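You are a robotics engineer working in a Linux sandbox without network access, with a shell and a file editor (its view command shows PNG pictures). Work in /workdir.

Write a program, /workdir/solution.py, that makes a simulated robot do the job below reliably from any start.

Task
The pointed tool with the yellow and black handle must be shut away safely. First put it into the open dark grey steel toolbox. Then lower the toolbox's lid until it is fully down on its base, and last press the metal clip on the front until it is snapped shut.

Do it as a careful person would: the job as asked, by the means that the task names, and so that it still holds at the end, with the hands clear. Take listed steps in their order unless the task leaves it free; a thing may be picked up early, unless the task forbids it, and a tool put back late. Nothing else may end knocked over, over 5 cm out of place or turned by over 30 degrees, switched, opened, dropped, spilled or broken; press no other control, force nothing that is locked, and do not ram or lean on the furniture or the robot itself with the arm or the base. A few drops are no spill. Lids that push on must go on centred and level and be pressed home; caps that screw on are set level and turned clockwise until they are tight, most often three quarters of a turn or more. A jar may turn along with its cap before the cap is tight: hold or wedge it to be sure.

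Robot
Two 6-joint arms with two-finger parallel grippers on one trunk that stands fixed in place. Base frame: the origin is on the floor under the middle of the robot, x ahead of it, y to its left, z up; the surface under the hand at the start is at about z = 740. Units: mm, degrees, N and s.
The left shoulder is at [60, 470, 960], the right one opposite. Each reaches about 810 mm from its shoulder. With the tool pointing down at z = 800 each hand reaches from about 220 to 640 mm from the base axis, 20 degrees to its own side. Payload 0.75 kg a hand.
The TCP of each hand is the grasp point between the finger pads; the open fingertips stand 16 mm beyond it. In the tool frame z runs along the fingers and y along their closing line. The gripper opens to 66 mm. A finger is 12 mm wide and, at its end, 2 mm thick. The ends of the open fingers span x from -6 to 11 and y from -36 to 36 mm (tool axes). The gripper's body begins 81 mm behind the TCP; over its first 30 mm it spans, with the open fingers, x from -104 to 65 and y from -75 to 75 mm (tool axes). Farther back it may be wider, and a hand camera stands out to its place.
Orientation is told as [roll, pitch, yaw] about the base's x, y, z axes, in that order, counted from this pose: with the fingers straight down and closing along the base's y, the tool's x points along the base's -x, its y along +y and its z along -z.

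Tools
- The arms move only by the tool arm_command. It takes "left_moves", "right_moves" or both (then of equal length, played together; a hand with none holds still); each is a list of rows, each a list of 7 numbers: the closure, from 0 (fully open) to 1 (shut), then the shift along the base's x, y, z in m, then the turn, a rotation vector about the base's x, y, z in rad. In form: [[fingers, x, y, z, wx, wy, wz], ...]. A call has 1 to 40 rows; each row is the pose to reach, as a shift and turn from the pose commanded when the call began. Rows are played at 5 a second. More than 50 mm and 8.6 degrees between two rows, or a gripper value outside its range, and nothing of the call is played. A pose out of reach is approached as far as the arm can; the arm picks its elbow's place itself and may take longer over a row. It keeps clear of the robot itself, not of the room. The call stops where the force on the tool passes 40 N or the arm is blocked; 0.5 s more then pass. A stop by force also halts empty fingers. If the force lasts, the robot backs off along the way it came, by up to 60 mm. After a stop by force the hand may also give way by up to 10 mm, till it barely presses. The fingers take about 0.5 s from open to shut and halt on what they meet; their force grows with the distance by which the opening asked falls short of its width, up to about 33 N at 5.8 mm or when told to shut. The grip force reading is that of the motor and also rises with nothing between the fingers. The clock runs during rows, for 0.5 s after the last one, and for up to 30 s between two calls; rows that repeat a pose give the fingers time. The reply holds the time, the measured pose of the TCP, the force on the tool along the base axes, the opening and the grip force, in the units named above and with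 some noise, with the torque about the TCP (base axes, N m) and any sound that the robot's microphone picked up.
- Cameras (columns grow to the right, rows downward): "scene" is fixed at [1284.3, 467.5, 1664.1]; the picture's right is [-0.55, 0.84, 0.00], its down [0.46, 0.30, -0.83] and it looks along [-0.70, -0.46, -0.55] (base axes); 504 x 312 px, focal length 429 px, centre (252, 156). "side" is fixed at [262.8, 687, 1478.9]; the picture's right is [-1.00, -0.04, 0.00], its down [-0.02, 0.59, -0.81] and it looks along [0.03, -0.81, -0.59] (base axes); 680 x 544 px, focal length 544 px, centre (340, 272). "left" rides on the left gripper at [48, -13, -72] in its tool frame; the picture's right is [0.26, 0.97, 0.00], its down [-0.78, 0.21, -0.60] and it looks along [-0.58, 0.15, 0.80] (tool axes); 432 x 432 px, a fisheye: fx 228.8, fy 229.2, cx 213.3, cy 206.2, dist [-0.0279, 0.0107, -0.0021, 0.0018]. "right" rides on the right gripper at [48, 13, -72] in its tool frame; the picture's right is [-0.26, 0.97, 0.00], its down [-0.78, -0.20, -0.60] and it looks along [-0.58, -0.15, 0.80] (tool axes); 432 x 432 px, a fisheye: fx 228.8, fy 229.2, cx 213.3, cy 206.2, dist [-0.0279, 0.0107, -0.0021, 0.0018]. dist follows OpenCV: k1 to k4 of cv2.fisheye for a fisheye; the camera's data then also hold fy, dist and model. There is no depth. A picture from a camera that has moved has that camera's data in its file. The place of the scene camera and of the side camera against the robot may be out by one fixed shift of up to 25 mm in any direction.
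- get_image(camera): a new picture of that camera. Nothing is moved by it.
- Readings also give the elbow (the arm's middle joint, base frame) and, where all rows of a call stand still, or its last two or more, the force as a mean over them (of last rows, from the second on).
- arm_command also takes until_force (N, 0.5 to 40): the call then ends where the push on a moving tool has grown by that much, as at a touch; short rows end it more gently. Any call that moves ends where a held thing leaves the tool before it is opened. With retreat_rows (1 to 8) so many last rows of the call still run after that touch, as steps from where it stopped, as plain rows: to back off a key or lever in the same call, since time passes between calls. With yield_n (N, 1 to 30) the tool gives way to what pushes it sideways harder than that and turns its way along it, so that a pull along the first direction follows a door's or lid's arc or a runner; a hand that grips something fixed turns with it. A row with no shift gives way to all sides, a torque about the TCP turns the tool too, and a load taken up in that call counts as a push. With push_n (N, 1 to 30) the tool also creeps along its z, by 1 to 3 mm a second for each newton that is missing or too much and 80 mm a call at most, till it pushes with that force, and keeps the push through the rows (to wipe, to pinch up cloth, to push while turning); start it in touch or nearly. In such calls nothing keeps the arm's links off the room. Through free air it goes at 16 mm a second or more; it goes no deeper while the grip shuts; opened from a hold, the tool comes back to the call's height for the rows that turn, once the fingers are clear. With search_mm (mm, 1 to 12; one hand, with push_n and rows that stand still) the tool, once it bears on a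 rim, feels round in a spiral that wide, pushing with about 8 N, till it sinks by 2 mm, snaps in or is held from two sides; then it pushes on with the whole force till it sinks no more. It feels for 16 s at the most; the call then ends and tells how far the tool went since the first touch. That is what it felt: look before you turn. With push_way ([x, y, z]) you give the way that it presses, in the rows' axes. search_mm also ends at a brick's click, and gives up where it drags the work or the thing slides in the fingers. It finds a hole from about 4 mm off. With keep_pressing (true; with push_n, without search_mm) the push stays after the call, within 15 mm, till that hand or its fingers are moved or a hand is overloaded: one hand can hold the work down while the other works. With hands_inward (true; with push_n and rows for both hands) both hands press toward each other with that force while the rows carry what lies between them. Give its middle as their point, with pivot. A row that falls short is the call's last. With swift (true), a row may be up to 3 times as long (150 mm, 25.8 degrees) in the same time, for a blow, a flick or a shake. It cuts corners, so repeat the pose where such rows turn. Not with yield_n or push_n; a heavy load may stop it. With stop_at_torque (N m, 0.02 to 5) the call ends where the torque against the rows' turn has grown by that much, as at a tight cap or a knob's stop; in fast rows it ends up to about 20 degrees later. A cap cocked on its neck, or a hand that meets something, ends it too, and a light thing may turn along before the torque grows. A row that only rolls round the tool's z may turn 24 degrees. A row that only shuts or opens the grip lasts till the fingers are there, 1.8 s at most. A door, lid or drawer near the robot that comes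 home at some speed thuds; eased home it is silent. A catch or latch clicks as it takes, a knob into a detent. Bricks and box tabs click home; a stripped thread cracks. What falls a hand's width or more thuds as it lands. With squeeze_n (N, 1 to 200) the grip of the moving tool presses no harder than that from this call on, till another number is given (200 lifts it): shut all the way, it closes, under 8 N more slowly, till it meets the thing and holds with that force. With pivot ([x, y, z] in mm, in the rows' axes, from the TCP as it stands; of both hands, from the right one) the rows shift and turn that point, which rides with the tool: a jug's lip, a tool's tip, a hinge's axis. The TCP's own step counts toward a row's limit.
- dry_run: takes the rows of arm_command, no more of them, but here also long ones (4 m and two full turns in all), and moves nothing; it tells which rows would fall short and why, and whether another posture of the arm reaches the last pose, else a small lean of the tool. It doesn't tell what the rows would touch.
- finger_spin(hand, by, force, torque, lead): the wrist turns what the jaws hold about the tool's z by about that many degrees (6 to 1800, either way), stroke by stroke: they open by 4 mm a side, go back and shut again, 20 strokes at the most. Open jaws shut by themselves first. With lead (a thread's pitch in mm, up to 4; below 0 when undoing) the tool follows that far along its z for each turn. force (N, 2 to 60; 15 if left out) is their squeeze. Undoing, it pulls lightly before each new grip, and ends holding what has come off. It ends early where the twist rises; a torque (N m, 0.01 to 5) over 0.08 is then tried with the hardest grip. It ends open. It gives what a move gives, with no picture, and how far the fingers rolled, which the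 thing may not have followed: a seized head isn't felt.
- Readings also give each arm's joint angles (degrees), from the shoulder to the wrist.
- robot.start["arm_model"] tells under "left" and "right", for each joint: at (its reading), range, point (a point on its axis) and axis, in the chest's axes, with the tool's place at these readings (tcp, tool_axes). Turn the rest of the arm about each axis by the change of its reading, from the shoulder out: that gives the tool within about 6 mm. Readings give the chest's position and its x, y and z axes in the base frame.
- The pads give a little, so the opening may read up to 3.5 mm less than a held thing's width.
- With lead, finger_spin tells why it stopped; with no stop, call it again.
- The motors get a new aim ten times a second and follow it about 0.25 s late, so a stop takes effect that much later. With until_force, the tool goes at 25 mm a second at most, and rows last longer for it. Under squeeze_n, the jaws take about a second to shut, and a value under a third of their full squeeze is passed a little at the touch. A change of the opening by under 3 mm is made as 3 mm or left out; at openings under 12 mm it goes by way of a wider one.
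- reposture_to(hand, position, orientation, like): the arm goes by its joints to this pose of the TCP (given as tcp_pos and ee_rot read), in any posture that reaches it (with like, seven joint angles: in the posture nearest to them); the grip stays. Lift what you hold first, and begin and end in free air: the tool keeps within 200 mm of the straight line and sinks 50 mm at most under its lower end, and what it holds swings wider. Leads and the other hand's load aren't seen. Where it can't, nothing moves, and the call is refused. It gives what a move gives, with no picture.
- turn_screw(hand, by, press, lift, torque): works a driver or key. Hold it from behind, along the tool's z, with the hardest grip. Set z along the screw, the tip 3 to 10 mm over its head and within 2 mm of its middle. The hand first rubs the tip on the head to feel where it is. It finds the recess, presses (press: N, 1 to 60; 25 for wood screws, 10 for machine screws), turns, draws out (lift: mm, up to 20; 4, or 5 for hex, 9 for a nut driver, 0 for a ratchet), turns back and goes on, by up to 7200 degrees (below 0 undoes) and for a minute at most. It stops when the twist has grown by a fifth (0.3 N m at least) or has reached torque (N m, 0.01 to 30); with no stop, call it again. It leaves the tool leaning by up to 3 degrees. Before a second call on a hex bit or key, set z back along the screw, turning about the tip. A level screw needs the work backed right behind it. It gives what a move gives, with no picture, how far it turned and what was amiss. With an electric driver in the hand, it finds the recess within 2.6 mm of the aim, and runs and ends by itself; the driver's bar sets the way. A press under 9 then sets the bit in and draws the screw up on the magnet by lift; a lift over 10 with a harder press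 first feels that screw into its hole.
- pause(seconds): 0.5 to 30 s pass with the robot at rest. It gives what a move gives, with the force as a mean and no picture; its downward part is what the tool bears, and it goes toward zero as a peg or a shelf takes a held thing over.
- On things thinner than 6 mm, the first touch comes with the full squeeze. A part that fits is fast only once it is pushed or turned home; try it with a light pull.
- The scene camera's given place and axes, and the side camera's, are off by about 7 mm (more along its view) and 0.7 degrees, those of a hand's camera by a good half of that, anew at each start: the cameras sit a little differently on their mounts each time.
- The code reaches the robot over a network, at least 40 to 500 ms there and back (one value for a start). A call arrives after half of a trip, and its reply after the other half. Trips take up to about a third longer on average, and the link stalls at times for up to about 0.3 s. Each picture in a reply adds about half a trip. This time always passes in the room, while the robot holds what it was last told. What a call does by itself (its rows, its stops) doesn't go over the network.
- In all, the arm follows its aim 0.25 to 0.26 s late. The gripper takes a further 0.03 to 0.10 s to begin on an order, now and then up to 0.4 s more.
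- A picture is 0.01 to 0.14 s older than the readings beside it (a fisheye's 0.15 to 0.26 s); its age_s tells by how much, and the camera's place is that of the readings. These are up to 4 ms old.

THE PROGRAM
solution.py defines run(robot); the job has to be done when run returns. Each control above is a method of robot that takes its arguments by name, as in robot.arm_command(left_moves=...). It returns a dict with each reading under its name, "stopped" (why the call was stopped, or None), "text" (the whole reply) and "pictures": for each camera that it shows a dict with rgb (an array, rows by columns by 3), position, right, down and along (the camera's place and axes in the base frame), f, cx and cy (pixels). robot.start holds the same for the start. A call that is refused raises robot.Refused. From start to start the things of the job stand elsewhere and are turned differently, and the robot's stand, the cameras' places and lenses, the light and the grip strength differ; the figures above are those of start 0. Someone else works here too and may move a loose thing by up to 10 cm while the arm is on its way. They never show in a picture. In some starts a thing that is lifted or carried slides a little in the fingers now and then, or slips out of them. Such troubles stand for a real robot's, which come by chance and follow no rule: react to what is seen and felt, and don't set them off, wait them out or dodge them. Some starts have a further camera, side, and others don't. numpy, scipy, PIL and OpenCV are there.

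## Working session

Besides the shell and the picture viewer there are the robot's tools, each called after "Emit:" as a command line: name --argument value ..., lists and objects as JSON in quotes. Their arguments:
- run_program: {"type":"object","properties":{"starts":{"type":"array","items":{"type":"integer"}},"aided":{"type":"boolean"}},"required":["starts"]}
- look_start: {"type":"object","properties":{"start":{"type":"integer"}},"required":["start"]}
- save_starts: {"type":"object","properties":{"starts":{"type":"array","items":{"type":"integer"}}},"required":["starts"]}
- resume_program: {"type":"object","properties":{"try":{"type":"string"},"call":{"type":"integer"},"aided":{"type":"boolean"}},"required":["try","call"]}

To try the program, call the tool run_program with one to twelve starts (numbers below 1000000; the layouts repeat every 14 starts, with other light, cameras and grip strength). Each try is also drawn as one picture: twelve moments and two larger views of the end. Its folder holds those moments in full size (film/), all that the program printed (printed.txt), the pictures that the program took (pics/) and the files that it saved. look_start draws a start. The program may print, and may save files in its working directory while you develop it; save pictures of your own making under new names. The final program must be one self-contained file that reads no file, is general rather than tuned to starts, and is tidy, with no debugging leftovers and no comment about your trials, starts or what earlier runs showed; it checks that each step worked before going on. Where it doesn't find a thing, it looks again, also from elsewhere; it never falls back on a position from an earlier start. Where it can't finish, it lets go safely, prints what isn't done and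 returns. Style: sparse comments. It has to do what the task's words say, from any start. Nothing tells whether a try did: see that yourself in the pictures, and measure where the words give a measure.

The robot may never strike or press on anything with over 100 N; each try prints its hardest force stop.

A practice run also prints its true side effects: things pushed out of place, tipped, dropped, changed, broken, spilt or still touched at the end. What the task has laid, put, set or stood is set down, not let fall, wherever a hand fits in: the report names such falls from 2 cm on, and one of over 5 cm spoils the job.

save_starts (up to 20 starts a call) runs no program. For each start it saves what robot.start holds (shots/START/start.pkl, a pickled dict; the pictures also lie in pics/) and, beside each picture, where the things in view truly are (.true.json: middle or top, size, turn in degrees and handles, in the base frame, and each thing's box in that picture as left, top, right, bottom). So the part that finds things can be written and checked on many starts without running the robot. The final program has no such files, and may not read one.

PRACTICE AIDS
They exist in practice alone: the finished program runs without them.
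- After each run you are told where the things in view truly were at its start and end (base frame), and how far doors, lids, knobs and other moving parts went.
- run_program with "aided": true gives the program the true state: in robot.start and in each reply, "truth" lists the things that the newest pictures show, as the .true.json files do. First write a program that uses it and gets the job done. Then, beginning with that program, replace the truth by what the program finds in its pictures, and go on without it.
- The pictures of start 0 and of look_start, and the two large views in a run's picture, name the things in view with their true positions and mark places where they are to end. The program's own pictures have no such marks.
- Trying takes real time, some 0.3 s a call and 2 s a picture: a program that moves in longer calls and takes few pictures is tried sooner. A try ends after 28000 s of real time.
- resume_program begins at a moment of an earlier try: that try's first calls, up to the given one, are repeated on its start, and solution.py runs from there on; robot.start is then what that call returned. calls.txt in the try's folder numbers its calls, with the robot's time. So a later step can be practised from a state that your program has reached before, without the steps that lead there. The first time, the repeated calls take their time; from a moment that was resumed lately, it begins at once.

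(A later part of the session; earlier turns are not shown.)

```bash
cd /workdir && ls -la . src runs && cat src/a_geom.py
```

```text
.:
total 112
drwxr-xr-x  8 agent agent 4096 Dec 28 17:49 .
drwxr-xr-x 22 root  root  4096 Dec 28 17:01 ..
-rw-r--r--  1 agent agent 3905 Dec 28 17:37 core.py
-rw-r--r--  1 agent agent 1660 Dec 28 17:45 dev.py
-rw-r--r--  1 agent agent  905 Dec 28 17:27 e1.py
-rw-r--r--  1 agent agent 1221 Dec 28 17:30 e2.py
-rw-r--r--  1 agent agent 2187 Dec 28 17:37 e3.py
-rw-r--r--  1 agent agent 1107 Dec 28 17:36 e4.py
-rw-r--r--  1 agent agent 1859 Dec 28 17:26 lib.py
-rw-r--r--  1 agent agent  787 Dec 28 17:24 mont.py
drwxr-xr-x  2 agent agent 4096 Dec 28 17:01 pics
-rw-r--r--  1 agent agent  427 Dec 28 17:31 pm.py
drwxr-xr-x  8 agent agent 4096 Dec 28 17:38 runs
drwxr-xr-x 22 agent agent 4096 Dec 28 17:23 shots
-rw-r--r--  1 agent agent 6092 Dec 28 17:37 solution.py
drwxr-xr-x  2 agent agent 4096 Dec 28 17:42 src
drwxr-xr-x  3 agent agent 4096 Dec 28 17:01 start0
-rw-r--r--  1 agent agent 1269 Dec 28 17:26 t1.py
-rw-r--r--  1 agent agent 1258 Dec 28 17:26 t2.py
-rw-r--r--  1 agent agent  849 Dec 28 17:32 t3.py
-rw-r--r--  1 agent agent  358 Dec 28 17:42 t4.py
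-rw-r--r--  1 agent agent  671 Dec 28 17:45 t5.py
-rw-r--r--  1 agent agent  743 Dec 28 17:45 t6.py
-rw-r--r--  1 agent agent 1933 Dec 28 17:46 t7.py
-rw-r--r--  1 agent agent  964 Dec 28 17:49 t8.py
-rw-r--r--  1 agent agent  763 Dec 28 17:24 tab.py
drwxr-xr-x  2 agent agent 4096 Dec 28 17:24 v

runs:
total 32
drwxr-xr-x 8 agent agent 4096 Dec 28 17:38 .
drwxr-xr-x 8 agent agent 4096 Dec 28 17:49 ..
drwxr-xr-x 4 agent agent 4096 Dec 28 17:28 002_start0
drwxr-xr-x 4 agent agent 4096 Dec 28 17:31 003_start1
drwxr-xr-x 4 agent agent 4096 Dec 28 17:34 004_start0
drwxr-xr-x 4 agent agent 4096 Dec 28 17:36 005_start13
drwxr-xr-x 4 agent agent 4096 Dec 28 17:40 006_start10
drwxr-xr-x 4 agent agent 4096 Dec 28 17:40 006_start4

src:
total 32
drwxr-xr-x 2 agent agent  4096 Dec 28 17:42 .
drwxr-xr-x 8 agent agent  4096 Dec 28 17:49 ..
-rw-r--r-- 1 agent agent  5221 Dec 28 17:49 a_geom.py
-rw-r--r-- 1 agent agent 13460 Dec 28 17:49 b_view.py
import itertools

import cv2
import numpy as np
from scipy.optimize import least_squares
from scipy.spatial import ConvexHull
from scipy.spatial.transform import Rotation

TABLE = 740.0
UP = np.array([0.0, 0.0, 1.0])
DOWN = np.diag([-1.0, 1.0, -1.0])
rad = np.radians
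norm = np.linalg.norm


class Failed(Exception):
    pass


# ---------------------------------------------------------------- geometry

def unit(v):
    return np.asarray(v, float) / norm(v, axis=-1, keepdims=True)


def rot(v):
    return Rotation.from_rotvec(v).as_matrix()


def rotvec(R):
    return Rotation.from_matrix(R).as_rotvec()


def frame(z, x):
    """Hand orientation with the fingers along z and the camera's side toward x."""
    z = unit(z)
    y = unit(np.cross(z, x))
    return np.column_stack([np.cross(y, z), y, z])


def block(xs, ys, zs):
    return np.array(list(itertools.product(xs, ys, zs)), float)


def faces(corners):
    return np.unique(ConvexHull(corners).equations.round(5), axis=0)


def hidden(points, eye, solids, grow=-1.0):
    """Which points a convex solid hides from the eye."""
    out = np.zeros(len(points), bool)
    for planes in solids:
        a = points @ planes[:, :3].T + planes[:, 3] - grow
        b = planes[:, :3] @ eye + planes[:, 3] - grow
        t = a / np.where(np.abs(a - b) < 1e-9, 1e-9, a - b)
        enter = np.where(a > 0, np.where(b > 0, 2, t), 0).max(1)
        leave = np.where(b > 0, t, 1).min(1)
        out |= enter < leave
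    return out


def hand_parts(gap):
    """Corners of the gripper's convex parts in the tool frame."""
    parts = [block((-32, 26), (-75, 75), (-115, -81)), block((-104, -30), (-28, 28), (-135, -81)),
             block((-35, 35), (-35, 35), (-230, -111))]
    for side in (-1, 1):
        inner = gap / 2
        finger = np.vstack([block((-6, 11), (inner, inner + 2), (16,)),
                            block((-21, 22), (inner + 3, inner + 38), (-48, -81))])
        parts.append(finger * [1, side, 1])
    return parts


# Toolbox frame: origin under its middle, x from the front to the hinge, y to the left, z up.
HALF_X, HALF_Y, RIM, WALL = 105.0, 230.0, 135.0, 4.0
LID_OPEN, LATCH_OPEN = 105.0, 70.0
LID_PROFILE = [(0, 0), (210, 0), (210, 22), (165, 55), (45, 55), (0, 22)]
LATCH_Y, LATCH_HALF = -66.0, 18.0


def on_lid(out, y, up, angle):
    c, s = np.cos(rad(angle)), np.sin(rad(angle))
    return np.array([HALF_X - out * c + up * s, y, RIM + 1 + out * s + up * c])


def on_latch(out, y, front, angle):
    c, s = np.cos(rad(angle)), np.sin(rad(angle))
    return np.array([-HALF_X - 3 - out * s - front * c, LATCH_Y + y, 60 + out * c - front * s])


def loop(corners):
    return list(zip(corners, list(corners[1:]) + [corners[0]]))


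def along_lines(lines, step):
    points, ways = [], []
    for a, b in np.array(lines, float):
        n = max(2, int(norm(b - a) / step))
        points.append(a + (b - a) * ((np.arange(n) + 0.5) / n)[:, None])
        ways.append(np.tile(unit(b - a), (n, 1)))
    return np.vstack(points), np.vstack(ways)


def latch_lines(angle):
    w = LATCH_HALF
    plate = [(on_latch(0, y, 8, angle), on_latch(92, y, 8, angle)) for y in (-w, w)]
    return plate + loop([on_latch(94, y, f, angle) for y, f in ((-w, -3), (w, -3), (w, 19), (-w, 19))])


class Toolbox:
    def __init__(self, origin, yaw, lid=LID_OPEN, latch=LATCH_OPEN):
        self.origin, self.yaw, self.lid, self.latch = np.array(origin, float), yaw, lid, latch
        self.R = rot(UP * yaw)

    def world(self, p):
        return np.asarray(p, float) @ self.R.T + self.origin

    def local(self, p):
        return (np.asarray(p, float) - self.origin) @ self.R

    def solids(self):
        X, Y, Z = (-HALF_X, HALF_X), (-HALF_Y, HALF_Y), (0, RIM)
        parts = [block(X, Y, (0, WALL))]
        for s in (-1, 1):
            parts.append(block((s * HALF_X, s * (HALF_X - WALL)), Y, Z))
            parts.append(block(X, (s * HALF_Y, s * (HALF_Y - WALL)), Z))
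        parts.append([on_lid(out, y, up, self.lid) for out, up in LID_PROFILE for y in Y])
        if self.latch is not None:
            parts.append([on_latch(*p, self.latch) for p in block((0, 94), (-LATCH_HALF, LATCH_HALF), (5, 11))])
        return [faces(np.array(p)) for p in parts]

    def outline(self, eye, step):
        """Points on the edges that show from the eye, and the edges' directions, in the box frame."""
        X, Y = HALF_X, HALF_Y
        plan = np.array([(-X, -Y), (-X, Y), (X, Y), (X, -Y)])
        lines = [((*p, 0), (*p, RIM)) for p in plan]
        lines += loop([(*p, 0) for p in plan]) + loop([(*p, RIM) for p in plan])
        lines += loop([(*(p - np.sign(p) * WALL), WALL) for p in plan])
        ends = [[on_lid(out, y, up, self.lid) for out, up in LID_PROFILE] for y in (-Y, Y)]
        lines += loop(ends[0]) + loop(ends[1]) + list(zip(*ends))[1:]
        small = loop([(-X, y, z) for y, z in ((-152, 7), (-28, 7), (-28, 27), (-152, 27))])
        if self.latch is not None:
            small += latch_lines(self.latch)
        points, ways = (np.vstack(v) for v in zip(along_lines(lines, step), along_lines(small, step / 2)))
        shown = ~hidden(points, self.local(eye), self.solids())
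        return points[shown], ways[shown]
```

```bash
cd /workdir && cat src/b_view.py
```

```text
# ---------------------------------------------------------------- pictures

class View:
    """A picture with its camera; for a hand camera also the hand's pose and opening."""
    BINS = 12

    def __init__(self, picture, hand=None, mount=(0, 0, 0)):
        self.rgb = np.asarray(picture["rgb"])
        self.eye = np.array(picture["position"], float)
        self.axes = np.array([picture[k] for k in ("right", "down", "along")], float)
        self.f = np.array([picture["f"], picture.get("fy", picture["f"])])
        self.centre = np.array([picture["cx"], picture["cy"]]) - 0.5
        self.bend = picture["dist"] if picture.get("model") == "fisheye" else None
        self.hand = hand
        if hand is not None:
            self.eye += hand[1] @ mount
        self.size = np.array(self.rgb.shape[1::-1])
        self._edges = {}

    def _stretch(self, angle):
        return 1 + np.polyval([*self.bend[::-1], 0], angle ** 2)

    def pixels(self, points):
        q = (points - self.eye) @ self.axes.T
        if self.bend is None:
            return self.centre + self.f * q[..., :2] / np.maximum(q[..., 2:], 1)
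        r = norm(q[..., :2], axis=-1, keepdims=True) + 1e-9
        angle = np.arctan2(r, q[..., 2:])
        return self.centre + self.f * q[..., :2] / r * angle * self._stretch(angle)

    def rays(self, pixels):
        xy = (np.asarray(pixels, float) - self.centre) / self.f
        r = norm(xy, axis=-1, keepdims=True) + 1e-9
        angle = np.arctan(r) if self.bend is None else r
        if self.bend is not None:
            for _ in range(6):
                angle = r / self._stretch(angle)
        return np.concatenate([xy / r * np.sin(angle), np.cos(angle)], -1) @ self.axes

    def on_level(self, pixels, z):
        rays = self.rays(pixels)
        return self.eye + rays * (z - self.eye[2]) / np.minimum(rays[..., 2:], -1e-3)

    def sees(self, points):
        px = self.pixels(points)
        ok = ((px > 2) & (px < self.size - 3)).all(-1)
        if self.hand is not None:
            p, R, gap = self.hand
            ok &= norm((px - self.centre) / self.f, axis=-1) < 0.98
            ok &= ~hidden((points - p) @ R, (self.eye - p) @ R, [faces(c) for c in hand_parts(gap)], 3)
        return ok

    def edges(self, spread=0):
        """Edge strength from 0 to 1 for each direction of the edge's normal."""
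        if spread not in self._edges:
            if spread:
                disc = cv2.getStructuringElement(cv2.MORPH_ELLIPSE, (2 * spread + 1,) * 2)
                maps = [cv2.GaussianBlur(cv2.dilate(m, disc), (0, 0), 0.7 * spread) for m in self.edges()]
            else:
                r, g, b = cv2.split(np.log(cv2.GaussianBlur(self.rgb.astype(np.float32), (0, 0), 0.8) + 20))
                tones = cv2.merge([(r + g + b) / 3, r - g, 0.7 * (g - b)])
                gx, gy = (cv2.Sobel(tones, -1, *d, scale=0.125) for d in ((1, 0), (0, 1)))
                angles = np.arange(self.BINS) * np.pi / self.BINS
                slope = [np.sqrt(cv2.GaussianBlur(((gx * np.cos(a) + gy * np.sin(a)) ** 2).sum(2), (0, 0), 0.7))
                         for a in angles]
                maps = []
                for i, across in enumerate(slope):
                    lengthwise = slope[i - self.BINS // 2]
                    maps.append(np.maximum(across - 1.5 * lengthwise, 0) / (across + 0.025))
            self._edges[spread] = np.array(maps, np.float32)
        return self._edges[spread]

    def trace(self, points, ways):
        """Pixels of edge points, their normals in the picture and the normals' bins."""
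        px = self.pixels(points)
        way = self.pixels(points + ways) - px
        angle = np.arctan2(way[..., 0], -way[..., 1])
        bins = np.rint(angle / np.pi * self.BINS).astype(int) % self.BINS
        return px, np.stack([np.cos(angle), np.sin(angle)], -1), bins

    def edge_at(self, px, bins, spread=0):
        at = np.clip(px, 0, self.size - 1.001)
        x, y = at[..., 0].astype(int), at[..., 1].astype(int)
        u, v = at[..., 0] - x, at[..., 1] - y
        m = self.edges(spread)
        value = ((m[bins, y, x] * (1 - u) + m[bins, y, x + 1] * u) * (1 - v)
                 + (m[bins, y + 1, x] * (1 - u) + m[bins, y + 1, x + 1] * u) * v)
        return value * (at == px).all(-1)

    def match(self, points, ways, spread=0):
        px, _, bins = self.trace(points, ways)
        return self.edge_at(px, bins, spread).mean(-1)


# ---------------------------------------------------------------- finding the toolbox

def displaced(points, ways, pivot, move):
    """Turns by move[3:] about the pivot and shifts by move[:3]; move may be a batch."""
    R = np.swapaxes(rot(move[..., 3:]), -1, -2)
    return (points - pivot) @ R + pivot + move[..., None, :3], ways @ R


def shown_edges(view, box, pivot, move, step):
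    back = rot(-move[3:])
    points, ways = box.outline(back @ (view.eye - pivot - move[:3]) + pivot, step)
    points, ways = box.world(points), ways @ box.R.T
    ok = view.sees(displaced(points, ways, pivot, move)[0])
    return points[ok], ways[ok]


def snap(view, points, ways, pivot, move, sigma):
    """Pulls the model's edges onto the picture's."""
    for reach in (6, 4, 3, 2, 2):
        px, normals, bins = view.trace(*displaced(points, ways, pivot, move))
        steps = np.arange(-reach, reach + 0.1, 0.5)
        found = view.edge_at(px[:, None] + normals[:, None] * steps[:, None], bins[:, None])
        weight = found ** 4 * np.exp(-(steps / reach) ** 2)
        near = np.abs(steps - steps[weight.argmax(1)][:, None]) <= 1.5
        offset = (weight * near) @ steps / ((weight * near).sum(1) + 1e-9)
        trust = (found * near).max(1) ** 2
        nudged = view.pixels(displaced(points, ways, pivot, move + 0.01 * np.diag(sigma))[0])
        J = (((nudged - px) * normals).sum(-1) / 0.01).T
        change = np.zeros(6)
        for _ in range(5):
            w = trust / (1 + ((offset - J @ change) / (0.3 * reach)) ** 2) ** 2 / 2
            change = np.linalg.solve(J.T * w @ J + np.eye(6), J.T * w @ offset - move / sigma)
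        move = move + change * sigma
    return move


def fit_box(view, box, pivot, sigma, samples):
    """The displacement, within about sigma, that lays the box model on the picture, and its score."""
    random = np.random.default_rng(0)
    points, ways = shown_edges(view, box, pivot, np.zeros(6), 20)
    if len(points) < 25:
        return np.zeros(6), 0.0
    moves = np.zeros((1, 6))
    if samples:
        for spread, width, keep in ((6, 1.0, 100), (4, 0.3, 60), (2, 0.15, 40)):
            moves = moves[np.arange(samples) % len(moves)] + random.normal(size=(samples, 6)) * sigma * width
            score = view.match(*displaced(points, ways, pivot, moves), spread) - 0.002 * ((moves / sigma) ** 2).sum(1)
            moves = moves[np.argsort(-score)[:keep]]
        moves = moves[:36:3]
    points, ways = shown_edges(view, box, pivot, moves[0], 10)
    moves = np.array([snap(view, points, ways, pivot, m, sigma) for m in moves])
    score = view.match(*displaced(points, ways, pivot, moves)) - 0.002 * ((moves / sigma) ** 2).sum(1)
    move = moves[score.argmax()]
    points, ways = shown_edges(view, box, pivot, move, 6)
    move = snap(view, points, ways, pivot, move, sigma)
    return move, view.match(*displaced(points, ways, pivot, move))


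def search_box(view):
    """The open toolbox anywhere ahead of the robot, from a fixed camera."""
    places = block(np.arange(300, 720, 12), np.arange(-400, 330, 12), (TABLE,))
    guesses = []
    for yaw in rad(np.arange(-75, 76, 4)):
        box = Toolbox(places.mean(0), yaw)
        points, ways = box.outline(view.eye, 30)
        score = view.match(places[:, None] + points @ box.R.T, ways @ box.R.T, 2)
        guesses.append((score.max(), places[score.argmax()], yaw))
    found = []
    for _, place, yaw in sorted(guesses, key=lambda g: -g[0])[:6]:
        pivot = place + UP * RIM
        move, score = fit_box(view, Toolbox(place, yaw), pivot, np.r_[20, 20, 15, rad([0.8, 0.8, 3])], 300)
        found.append((score, Toolbox(place + move[:3], yaw + move[5])))
    return max(found, key=lambda f: f[0])


def refit_box(view, box, doubt):
    """The box as it lies against this hand's readings, the hand's angular error, and the score."""
    move, score = fit_box(view, box, view.hand[0], np.r_[[doubt] * 3, rad([3.5] * 3)], 2500)
    tilt = rot(-move[3:])
    return Toolbox(box.origin + tilt @ move[:3], box.yaw, box.lid, box.latch), tilt, score


def fit_mount(view):
    """How far the hand's camera sits off its given place (tool axes), from the open fingers' outline."""
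    p, R, gap = view.hand
    lines = np.array([[(6.4, 0.4, 16), (-0.6, 0.4, 16)], [(-0.6, 0.4, 16), (-21.1, 5.3, -45.8)],
                      [(6.4, 7.4, 16), (18.3, 20.8, -31.3)]]) + [0, gap / 2, 0]
    points, ways = along_lines(np.vstack([lines, lines * [1, -1, 1]]), 2)
    points, ways = points @ R.T + p, 0.3 * ways @ R.T
    sigma = np.r_[4, 4, 4, rad([0.2] * 3)]
    moves = np.random.default_rng(0).normal(size=(3000, 6)) * sigma
    moves = moves[np.argsort(-view.match(*displaced(points, ways, view.eye, moves), 2))[:8]]
    moves = np.array([snap(view, points, ways, view.eye, m, sigma) for m in moves])
    score = view.match(*displaced(points, ways, view.eye, moves))
    return -moves[score.argmax(), :3] @ R, score.max()


# ---------------------------------------------------------------- finding the tool

HANDLE_RADIUS, CAP_LENGTH, CAP_SPAN, TIP = 11.5, 16.0, 80.0, 102.0


def yellow_spots(view):
    """Direction and solid angle of each yellow patch."""
    r, g, b = cv2.split(cv2.GaussianBlur(view.rgb.astype(np.float32), (0, 0), 0.7))
    yellow = (np.minimum(r, g) - b - 0.5 * np.abs(r - g)) / (np.maximum(r, g) + 15)
    count, labels, stats, _ = cv2.connectedComponentsWithStats((yellow > 0.19).astype(np.uint8))
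    spots = []
    for i in np.flatnonzero(stats[1:, cv2.CC_STAT_AREA] >= 6) + 1:
        ys, xs = np.nonzero(labels == i)
        peak = np.percentile(yellow[ys, xs], 85)
        if peak > 0.26:
            px = np.column_stack([xs, ys])[yellow[ys, xs] > 0.5 * peak]
            rays = view.rays(px)
            areas = norm(np.cross(view.rays(px + [1, 0]) - rays, view.rays(px + [0, 1]) - rays), axis=1)
            spots.append((unit(areas @ rays), areas.sum()))
    return spots


def cap_look(eye, centre, outward):
    """Direction and solid angle that a cap of the handle shows."""
    across = frame(outward, outward[[1, 2, 0]] * [1, -1, 2] + 0.1)[:, :2]
    turn = np.linspace(0, 2 * np.pi, 32, endpoint=False)
    ring = np.column_stack([np.cos(turn), np.sin(turn)]) @ across.T
    points = centre + np.vstack([ring * HANDLE_RADIUS, outward * CAP_LENGTH / 2]) - eye
    facing = np.vstack([ring * 2 * CAP_LENGTH / len(turn), outward * HANDLE_RADIUS]) * np.pi * HANDLE_RADIUS
    areas = np.maximum(-(facing * points).sum(1), 0) / norm(points, axis=1) ** 3 + 1e-12
    return unit(areas @ unit(points)), areas.sum()


def find_tools(view, height=None, doubt=15.0):
    """Handles in the picture, best first, as (middle, direction to the tip, cost).

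    With a height, the tool is taken to lie about level, within doubt of that height.
    """
    grey = cv2.GaussianBlur(view.rgb.astype(np.float32).max(2), (0, 0), 0.7)
    spots = [(ray, area, view.eye + ray * np.sqrt(430 / area)) for ray, area in yellow_spots(view)]
    found = []
    for pair in itertools.combinations(spots, 2):
        (ray0, area0, at0), (ray1, area1, at1) = pair
        depth = CAP_SPAN / norm(ray0 - ray1)
        if not (0.2 < area0 / area1 < 5 and 0.3 < norm((at0 + at1) / 2 - view.eye) / depth < 1.7):
            continue
        slack = 0.6 / view.f[0] + 0.4 / depth
        spread = 0.15 + 1.2 / view.f[0] / np.sqrt(min(area0, area1))

        def misfit(x):
            axis = unit(x[3:])
            out = [[10 * (norm(x[3:]) - 1)]]
            for (ray, area, _), side in zip(pair, (-1, 1)):
                seen, size = cap_look(view.eye, x[:3] + side * axis * CAP_SPAN / 2, side * axis)
                out += [(seen - ray) / slack, [np.log(size / area) / spread]]
            if height is not None:
                out.append([(x[2] - height) / doubt, axis[2] / 0.08])
            return np.concatenate(out)

        way = unit(ray1 - ray0) if norm(at1 - at0) > 130 else unit(at1 - at0)
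        fit = least_squares(misfit, np.r_[(at0 + at1) / 2, way], x_scale=[20, 20, 20, 0.3, 0.3, 0.3], max_nfev=25)
        middle, axis = fit.x[:3], unit(fit.x[3:])
        line = view.pixels(middle + np.array([-40, 40, -18, -9, 0, 9, 18])[:, None] * axis)
        tone = grey[tuple(np.clip(np.rint(line), 0, view.size - 1).astype(int).T[::-1])]
        dark = np.median(tone[2:]) / tone[:2].max()
        cost = 2 * fit.cost + (max(dark - 0.4, 0) / 0.08) ** 2
        if cost < 14:
            found.append((middle, axis * shaft_side(view, middle, axis), cost))
    return sorted(found, key=lambda f: f[2])


def shaft_side(view, middle, axis):
    """1 if the shaft leaves the handle along axis, -1 if against it."""
    across = unit(np.cross(axis, middle - view.eye))
    scores = []
    for side in (1, -1):
        line = middle + side * np.linspace(56, 88, 12)[:, None] * axis
        scores.append(max(view.match(np.vstack([line + (s - 3) * across, line + (s + 3) * across]), axis)
                          for s in np.arange(-3, 3.1)))
    return 1 if scores[0] >= scores[1] else -1
```

```bash
cd /workdir && cat dev.py core.py e3.py e2.py t8.py pm.py
```

```text
import glob,pickle,json,os,time,sys
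from mont import mont
for _f in sorted(glob.glob('/workdir/src/*.py')): exec(compile(open(_f).read(),_f,'exec'))
np.set_printoptions(suppress=True,linewidth=200,precision=1)
from lib import load,loadpic
def true_box(th,**k):
    t=th['steel toolbox']; return Toolbox([*t['centre'][:2],740],rad(t['yaw']+90),**k)
def handof(d,h): return (np.array(d[h+'_tcp_pos']),Rotation.from_euler('xyz',d[h+'_ee_rot'],degrees=True).as_matrix()@DOWN,d[h+'_finger_gap'])
def canvas(view,k=2): return (255*(cv2.resize(view.rgb,None,fx=k,fy=k,interpolation=cv2.INTER_CUBIC)/255.)**.7).astype(np.uint8)
def dots(im,view,P,k=2,col=(0,255,0),r=1):
    U=(view.pixels(P)+.5)*k-.5
    for u in U:
        if abs(u).max()<5000: cv2.circle(im,tuple(int(round(x)) for x in u),r,col,-1)
    return U
def runview(png,gap=66):
    p=loadpic(png); hand=None
    if p.get('model')=='fisheye':
        s=1 if 'right' in os.path.basename(png) else -1
        A=np.array([p['right'],p['down'],p['along']])
        T=np.array([[-.26*s,.966,0],[-.78,-.205*s,-.595],[-.575,-.154*s,.804]])
        R=Rotation.from_matrix(A.T@T).as_matrix(); hand=(p['position']-R@[48,13*s,-72],R,gap)
    return View(p,hand)
def overlay(view,box,pivot,move,k=2,step=5,crop=True):
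    im=canvas(view,k); P,Wy=shown_edges(view,box,pivot,move,step)
    U=dots(im,view,displaced(P,Wy,pivot,move)[0],k,r=1)
    if view.hand is not None:
        for c in hand_parts(view.hand[2])[3:]: dots(im,view,c@view.hand[1].T+view.hand[0],k,(255,0,255),3)
    elif crop:
        lo=np.maximum(U.min(0)-30,0).astype(int); hi=(U.max(0)+30).astype(int); im=im[lo[1]:hi[1],lo[0]:hi[0]]
    return im
import numpy as np
from scipy.spatial.transform import Rotation as Rot
DOWN=np.diag([-1.,1.,-1.])
def unit(v):
    v=np.asarray(v,float); return v/np.linalg.norm(v)
def rot(v): return Rot.from_rotvec(v).as_matrix()
def rotvec(R): return Rot.from_matrix(R).as_rotvec()
def frame(z,y=None,x=None):
    z=unit(z)
    if y is None: y=np.cross(z,x)
    y=unit(np.asarray(y,float)-np.dot(y,z)*z)
    return np.column_stack([np.cross(y,z),y,z])
class Kin:
    def __init__(s,start,hand):
        m=start['arm_model'][hand]; k=[0,1,3,4,5,6]; c=np.array(start['chest position'])
        s.q0=np.radians(m['at'])[k]; s.lim=np.radians(m['range'])[k]
        s.pt=np.array(m['point'])[k]+c; s.ax=np.array([unit(m['axis'][i]) for i in k])
        s.p0=np.array(m['tcp'])+c; s.R0=Rot.from_matrix(np.array(m['tool_axes']).T).as_matrix()
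    def fk(s,q):
        R=np.eye(3); t=np.zeros(3); P=[];A=[]
        Rs=Rot.from_rotvec(s.ax*(q-s.q0)[:,None]).as_matrix()
        for p,a,r in zip(s.pt,s.ax,Rs):
            P.append(R@p+t); A.append(R@a); t=t+R@(p-r@p); R=R@r
        return R@s.p0+t,R@s.R0,np.array(P),np.array(A)
    def ik(s,p,R,q):
        q=q.copy()
        for _ in range(60):
            pp,RR,P,A=s.fk(q); e=np.r_[p-pp,200*rotvec(R@RR.T)]
            if np.abs(e).max()<.3: break
            J=np.vstack([np.cross(A,pp-P).T,200*A.T])
            dq=np.linalg.solve(J.T@J+100*np.eye(6),J.T@e)
            q=np.clip(q+dq*min(1,.4/np.abs(dq).max()),s.lim[:,0],s.lim[:,1])
        return q,np.linalg.norm(e)
class Arm:
    def __init__(s,robot,hand):
        s.r=robot; s.h=hand; s.kin=Kin(robot.start,hand); s.read(robot.start); s.g=float(np.clip(1-s.gap/66,0,1))
    def read(s,r):
        h=s.h; s.last=r
        s.p=np.array(r[h+'_tcp_pos'],float); s.R=Rot.from_euler('xyz',r[h+'_ee_rot'],degrees=True).as_matrix()@DOWN
        s.f=np.array(r[h+'_contact_force']); s.gap=r[h+'_finger_gap']; s.q=np.radians(r[h+'_joint angles'])[[0,1,3,4,5,6]]
    def path(s,poses,g=None,step=30,turn=7,hold=0,base=None,**kw):
        if g is not None: s.g=g
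        seq=[];p0,R0=cp,cR=base or (s.p,s.R)
        for p,R in poses:
            w=rotvec(R@R0.T); n=int(max(1,np.ceil(np.linalg.norm(p-p0)/step),np.ceil(np.degrees(np.linalg.norm(w))/turn)))
            seq+=[(p0+(p-p0)*i/n,rot(w*i/n)@R0) for i in range(1,n+1)]; p0,R0=p,R
        seq+=[seq[-1]]*hold; s.aim=seq[-1]
        while seq:
            part,seq=seq[:40],seq[40:]
            rows=[[s.g,*((p-cp)/1000),*rotvec(R@cR.T)] for p,R in part]
            r=s.r.arm_command(**{s.h+'_moves':np.array(rows).tolist()},**kw); s.read(r)
            if r['stopped']:
                print('STOP',r['stopped'][:100]); break
            cp,cR=part[-1]
        return r
    def go(s,p,R=None,**kw): return s.path([(np.array(p,float),s.R if R is None else R)],**kw)
    def settle(s,tol=3,n=3):
        p,R=s.aim
        for _ in range(n):
            if np.linalg.norm(s.p-p)<tol and np.linalg.norm(rotvec(R@s.R.T))<.03: break
            s.go(p,R,step=12)
    def jgo(s,p,R,**kw):
        q0=s.q; q1,e=s.kin.ik(np.array(p,float),R,q0)
        print('ik',np.degrees(q1).round(),round(e,1))
        return s.path([s.kin.fk(q0+(q1-q0)*t)[:2] for t in np.linspace(0,1,9)[1:]],**kw)
    def err(s): return (s.p-s.aim[0]).round(1),np.degrees(rotvec(s.R@s.aim[1].T)).round(1)
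def truth(r,name):
    for t in r.get('truth',[]) if isinstance(r.get('truth'),list) else r['truth']['things']:
        if t['name']==name: return t
def boxframe_t(r):
    t=truth(r,'steel toolbox'); y=np.radians(t['yaw']+180)
    return np.array([t['centre'][0],t['centre'][1],0.]),np.array([[np.cos(y),np.sin(y),0],[np.sin(y),-np.cos(y),0],[0,0,1]])
def lidpt(a,d,n,ang):
    t=np.radians(ang); return np.array([a,105-d*np.cos(t)+n*np.sin(t),876+d*np.sin(t)+n*np.cos(t)])
def latpt(a,d,n,ang):
    t=np.radians(ang); return np.array([a,-108-d*np.sin(t)-n*np.cos(t),800+d*np.cos(t)-n*np.sin(t)])
def lidpose(O,B,ang,ag,lam,beta=0,d=194,n=24):
    t=np.radians(ang+beta); l=np.radians(lam)
    z=np.array([np.sin(l),np.cos(l)*np.cos(t),-np.cos(l)*np.sin(t)])
    y=np.array([0,np.sin(t),np.cos(t)])
    R=frame(z@B,y=y@B)
    if R[:,0]@B[0]>0: R=frame(z@B,y=-y@B)
    return lidpt(ag,d,n,ang)@B+O,R
def run(robot):
    R=Arm(robot,'right'); L=Arm(robot,'left')
    O,B=boxframe_t(robot.start); W=lambda v:np.array(v,float)@B+O; V=lambda v:np.array(v,float)@B
    def st(tag,cam='scene'):
        snd=[l[:70] for l in R.last['text'].split('\n') if not l.startswith(('left','right','chest','time','stops so','stopped'))]
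        r=robot.get_image(camera=cam); g=lambda n,k:(truth(r,n) or {}).get(k)
        print(tag,'err',(B@R.err()[0]).round(),'F',(B@R.f).round(),'lid',g('steel toolbox lid','now'),'latch',g('toolbox latch','now'),g('steel toolbox','centre'),snd)
    L.jgo([330,330,1100],DOWN)
    for l0 in range(25,70,5):
        p,Rr=lidpose(O,B,105,-195,l0,d=240)
        if np.linalg.norm(p-200*Rr[:,2]-[60,-470,960])<550: break
    print('lean',l0)
    lam=lambda a:np.interp(a,[0,45,105],[0,5,l0])
    P=lambda a,**k:lidpose(O,B,a,-195,lam(a),**k)
    p,Rr=P(105,d=245,n=15)
    R.jgo(p+V([0,-90,20]),Rr); R.go(p,Rr); R.settle(); st('above','right')
    R.go(*P(105),step=10); R.settle(); st('in','right')
    for a0,a1 in [(105,60),(60,20),(20,6),(6,3)]:
        R.path([P(a) for a in np.linspace(a0,a1,int((a0-a1)/2.5)+2)[1:]]); st(a1)
    R.go(*P(2,d=250),step=4); st('out','right')
    def ori(pitch):
        t=np.radians(pitch); return frame(V([0,np.cos(t),-np.sin(t)]),x=V([0,-1,-1]))
    def tip(a,d=80,n=14):
        Rl=ori(np.interp(a,[0,70],[45,65])); return W(latpt(-66,d,n,a))-16*Rl[:,2],Rl
    R.go(R.p+[0,0,60]); R.jgo(W([-66,-225,900]),ori(65)); st('front','right')
    R.go(W([-66,-225,815]),ori(65),g=.85,step=15); R.settle(); st('low','right');R.go(*tip(80),step=10); st('under','right')
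    for a0,a1 in [(80,60),(60,40),(40,20),(20,10),(10,0)]:
        R.path([tip(a) for a in np.linspace(a0,a1,int((a0-a1)/4)+2)[1:]]); st(a1)
    for n in range(5):
        R.go(R.p+V([0,5,0]),step=3); R.aim=tip(0); st(n)
    R.go(*tip(0,n=90),g=0); st('back','right')
def run(robot):
    R=Arm(robot,'right'); L=Arm(robot,'left')
    O,B=boxframe_t(robot.start); W=lambda v:np.array(v,float)@B+O; V=lambda v:np.array(v,float)@B
    t=truth(robot.start,'punch-down tool'); y=np.radians(t['yaw']); ax=np.array([np.cos(y),np.sin(y),0]); h=np.array(t['centre'])-30*ax
    Rl=frame([0,0,-1],x=ax)
    g=h+18*ax
    def pic(c):
        r=robot.get_image(camera=c); t=truth(r,'punch-down tool'); print('   pic',c,t and (t['centre'],t['yaw'],t['tilt'])); return r
    L.jgo(g+[0,0,200],Rl); pic('left'); print(L.err(),L.f)
    L.go(g+[0,0,80],g=.2); pic('left'); print(L.err(),L.f)
    L.go(g+[0,0,35]); pic('left'); print(L.err(),L.f)
    r=L.go(g+[0,0,-15],until_force=6); print(L.p,L.f,r['text'][:300]); pic('left')
    L.go(L.p+[0,0,8]); print(L.p,L.f)
    L.go(L.cp,g=1,hold=4); print(L.p,L.gap,L.last['left_grip_force']); pic('left')
    L.go(L.cp+[0,0,120]); print(L.p,L.gap); pic('left')
    H=np.array([330,80,980.])
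    L.jgo(H,frame([0,-1,0],x=[-1,0,0])); print(L.err(),L.gap); pic('left')
    Rr=frame([0,1,0],x=[-1,0,0])
    R.jgo(H+[0,-150,0],Rr); print(R.err()); pic('right'); pic('left')
    R.go(H+[38,-60,0]); print(R.err()); pic('right'); pic('left'); pic('side'); pic('scene')
from dev import *
def show(F,t):
    y=rad(t['yaw']); ax=np.array([np.cos(y),np.sin(y),0]); h=np.array(t['centre'])-27*ax
    return ' '.join(f"[{(m-h).round()} {np.degrees(np.arccos(np.clip(a@ax,-1,1))):.0f}d c{c:.1f}]" for m,a,c in F[:3]) or '-'
for s in range(20):
    d=load(s); out=[]; t=d['th']['punch-down tool']
    for c in d['pictures']:
        v=View(d['pictures'][c],handof(d,c) if c in('left','right') else None)
        out.append(c[:2]+' '+show(find_tools(v,752,20),t))
    print(s,' | '.join(out))
t=load(1)['th']['punch-down tool']
d=load(1); ml=fit_mount(View(d['pictures']['left'],handof(d,'left')))[0]; mr=fit_mount(View(d['pictures']['right'],handof(d,'right')))[0]; print(ml,mr)
for f in sorted(glob.glob('runs/003_start1/pics/*_[lr]*.png'))[2:]:
    v=runview(f); v.eye+=v.hand[1]@(ml if 'left' in f else mr); F=find_tools(v)
    print(f[-13:],[(m.round(1),(m-v.hand[0])@v.hand[1],(100*a@v.hand[1]).round(),round(c,1)) for m,a,c in F[:2]])
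import sys,glob,cv2,os
from mont import mont
run=sorted(glob.glob(f'runs/{sys.argv[1]}*'))[0]; cols=int(sys.argv[2]); sc=float(sys.argv[3])
fs=sorted(f for p in sys.argv[4:] for f in glob.glob(f'{run}/pics/{p}.png'))
ims=[]
for f in fs:
    im=cv2.imread(f)[:,:,::-1].copy(); cv2.putText(im,os.path.basename(f)[:-4],(5,14),0,.5,(0,255,0),1); ims.append(im)
mont(ims,cols,'v/a.png',sc); print([os.path.basename(f) for f in fs])
```

```bash
cd /workdir && cat lib.py mont.py && python3 pm.py 003 4 1 '0[01][0-9]_left' '02*_right' && ls runs/003_start1/pics | head -80 && cat runs/003_start1/printed.txt
```

```text
import pickle, json, glob, numpy as np, cv2
from scipy.spatial.transform import Rotation as Rot
from mont import mont
def load(s):
    d=pickle.load(open(f'shots/{s}/start.pkl','rb'))
    th={}
    for f in glob.glob(f'shots/{s}/pics/*.true.json'):
        for t in json.load(open(f))['things']:
            th[t['name']]=t
    d['th']=th
    return d
def loadpic(png):
    c=json.load(open(png[:-4]+'.json'))
    c={k:(np.array(v) if isinstance(v,list) else v) for k,v in c.items()}
    c['rgb']=cv2.imread(png)[:,:,::-1].copy()
    return c
def project(c,P):
    R=np.array([c['right'],c['down'],c['along']])
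    q=(np.asarray(P,float)-c['position'])@R.T
    if c.get('model')=='fisheye':
        r=np.hypot(q[...,0],q[...,1])+1e-9; t=np.arctan2(r,q[...,2]); k=c['dist']
        td=t*(1+k[0]*t**2+k[1]*t**4+k[2]*t**6+k[3]*t**8)
        return np.stack([c['cx']+c['f']*td*q[...,0]/r,c['cy']+c['fy']*td*q[...,1]/r],-1)
    return np.stack([c['cx']+c['f']*q[...,0]/q[...,2],c['cy']+c['f']*q[...,1]/q[...,2]],-1)
def rays(c,uv):
    uv=np.asarray(uv,float)
    R=np.array([c['right'],c['down'],c['along']])
    x=(uv[...,0]-c['cx'])/c['f']; y=(uv[...,1]-c['cy'])/c.get('fy',c['f'])
    if c.get('model')=='fisheye':
        td=np.hypot(x,y)+1e-9; t=td.copy(); k=c['dist']
        for _ in range(8): t=td/(1+k[0]*t**2+k[1]*t**4+k[2]*t**6+k[3]*t**8)
        q=np.stack([np.sin(t)*x/td,np.sin(t)*y/td,np.cos(t)],-1)
    else:
        q=np.stack([x,y,np.ones_like(x)],-1); q/=np.linalg.norm(q,axis=-1,keepdims=True)
    return q@R
def onplane(c,uv,z):
    r=rays(c,uv); return c['position']+r*((z-c['position'][2])/r[...,2])[...,None]
def boxframe(th):
    t=th['steel toolbox']; y=np.radians(t['yaw']+180)
    a=np.array([np.cos(y),np.sin(y),0]); b=np.array([np.sin(y),-np.cos(y),0])
    return np.array([t['centre'][0],t['centre'][1],0.]),np.array([a,b,[0,0,1]])
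import pickle, sys, numpy as np, cv2
def mont(imgs, cols, out, scale=1):
    h=max(i.shape[0] for i in imgs); w=max(i.shape[1] for i in imgs)
    rows=(len(imgs)+cols-1)//cols
    M=np.zeros((rows*h,cols*w,3),np.uint8)
    for k,i in enumerate(imgs):
        M[k//cols*h:k//cols*h+i.shape[0],k%cols*w:k%cols*w+i.shape[1]]=i
    if scale!=1: M=cv2.resize(M,None,fx=scale,fy=scale,interpolation=cv2.INTER_CUBIC)
    cv2.imwrite(out,M[:,:,::-1])
if __name__=='__main__':
    cam=sys.argv[1]; cols=int(sys.argv[2]); out=sys.argv[3]
    ims=[]
    for s in sys.argv[4:]:
        d=pickle.load(open(f'shots/{s}/start.pkl','rb'))
        if cam in d['pictures']:
            im=d['pictures'][cam]['rgb'].copy(); cv2.putText(im,s,(5,20),0,0.7,(0,255,0),2); ims.append(im)
    mont(ims,cols,out)
['000_left.png', '003_left.png', '005_left.png', '007_left.png', '010_left.png', '013_left.png', '015_left.png', '018_left.png', '021_right.png', '024_right.png']
000_left.json
000_left.png
000_right.json
000_right.png
000_scene.json
000_scene.png
000_side.json
000_side.png
003_left.json
003_left.png
005_left.json
005_left.png
007_left.json
007_left.png
010_left.json
010_left.png
013_left.json
013_left.png
015_left.json
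015_left.png
018_left.json
018_left.png
021_right.json
021_right.png
022_left.json
022_left.png
024_right.json
024_right.png
025_left.json
025_left.png
026_side.json
026_side.png
027_scene.json
027_scene.png
ik [ 40.  19.  85.  -0.  76. -90.] 0.0
   pic left ([409.0, 193.0, 752.0], 50.0, 0)
(array([-2.4,  1.2, -7. ]), array([1.8, 3.4, 0.3])) [ 14.7 -11.9   0.9]
   pic left ([409.0, 193.0, 752.0], 50.0, 0)
(array([-2.2,  3.9, 10.1]), array([0.7, 1.6, 0.3])) [ 2.8 -1.2  5.1]
   pic left ([409.0, 193.0, 752.0], 50.0, 0)
(array([-2.4,  4. ,  9.6]), array([0.7, 1.6, 0.4])) [ 3.  -1.6  5.8]
STOP stopped in row 2 (left hand): the force on the tool changed by as much as was asked; the commanded pose now lies on the row's line, as far along as the tool got
[398.7 188.1 757.3] [-3.2  2.3  1.5] time_s: 10.5
left_tcp_pos: [398.7, 188.1, 757.3]
left_ee_rot: [-1.7, -0.5, -129.7]
left_contact_force: [-3.2, 2.3, 1.5]
left_ft_torque: [-0.21, -0.53, -0.01]
left_finger_gap: 52.8
left_grip_force: 0.1
left_joint angles: [39.5, 37.2, 0.0, 96.2, 0.6, 48.3, -90.5]
left_elbow: [235.9, 324.1, 1163.2]
rig
   pic left ([409.0, 193.0, 752.0], 50.0, 0)
[396.4 190.  758. ] [ 1.1 -2.3 -6.6]
[396.7 190.1 758.7] 21.0 31.7
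   pic left ([403.0, 197.0, 753.0], 49.0, 3)
[398.2 188.7 872.9] 21.0
   pic left ([404.0, 196.0, 868.0], 49.0, 4)
ik [ 35.  19. 125. 120.  70. -60.] 0.0
(array([ 3.7, -4.6, -8.8]), array([ 2.6,  1.3, -0.5])) 21.0
   pic left ([326.0, 70.0, 973.0], 178.0, 88)
ik [ 37.  20. 124. 121.  69. -60.] 0.3
(array([-3.1,  0.1,  4.2]), array([ 0.4,  0.2, -0.1]))
   pic right ([326.0, 70.0, 973.0], 179.0, 88)
   pic left ([326.0, 70.0, 973.0], 179.0, 88)
(array([-2.9, -4.7, -1.7]), array([-0.3,  0.6, -0.6]))
   pic right ([326.0, 70.0, 973.0], 179.0, 88)
   pic left ([326.0, 70.0, 973.0], 179.0, 88)
   pic side ([326.0, 70.0, 973.0], 179.0, 88)
   pic scene ([326.0, 70.0, 973.0], 179.0, 88)
```

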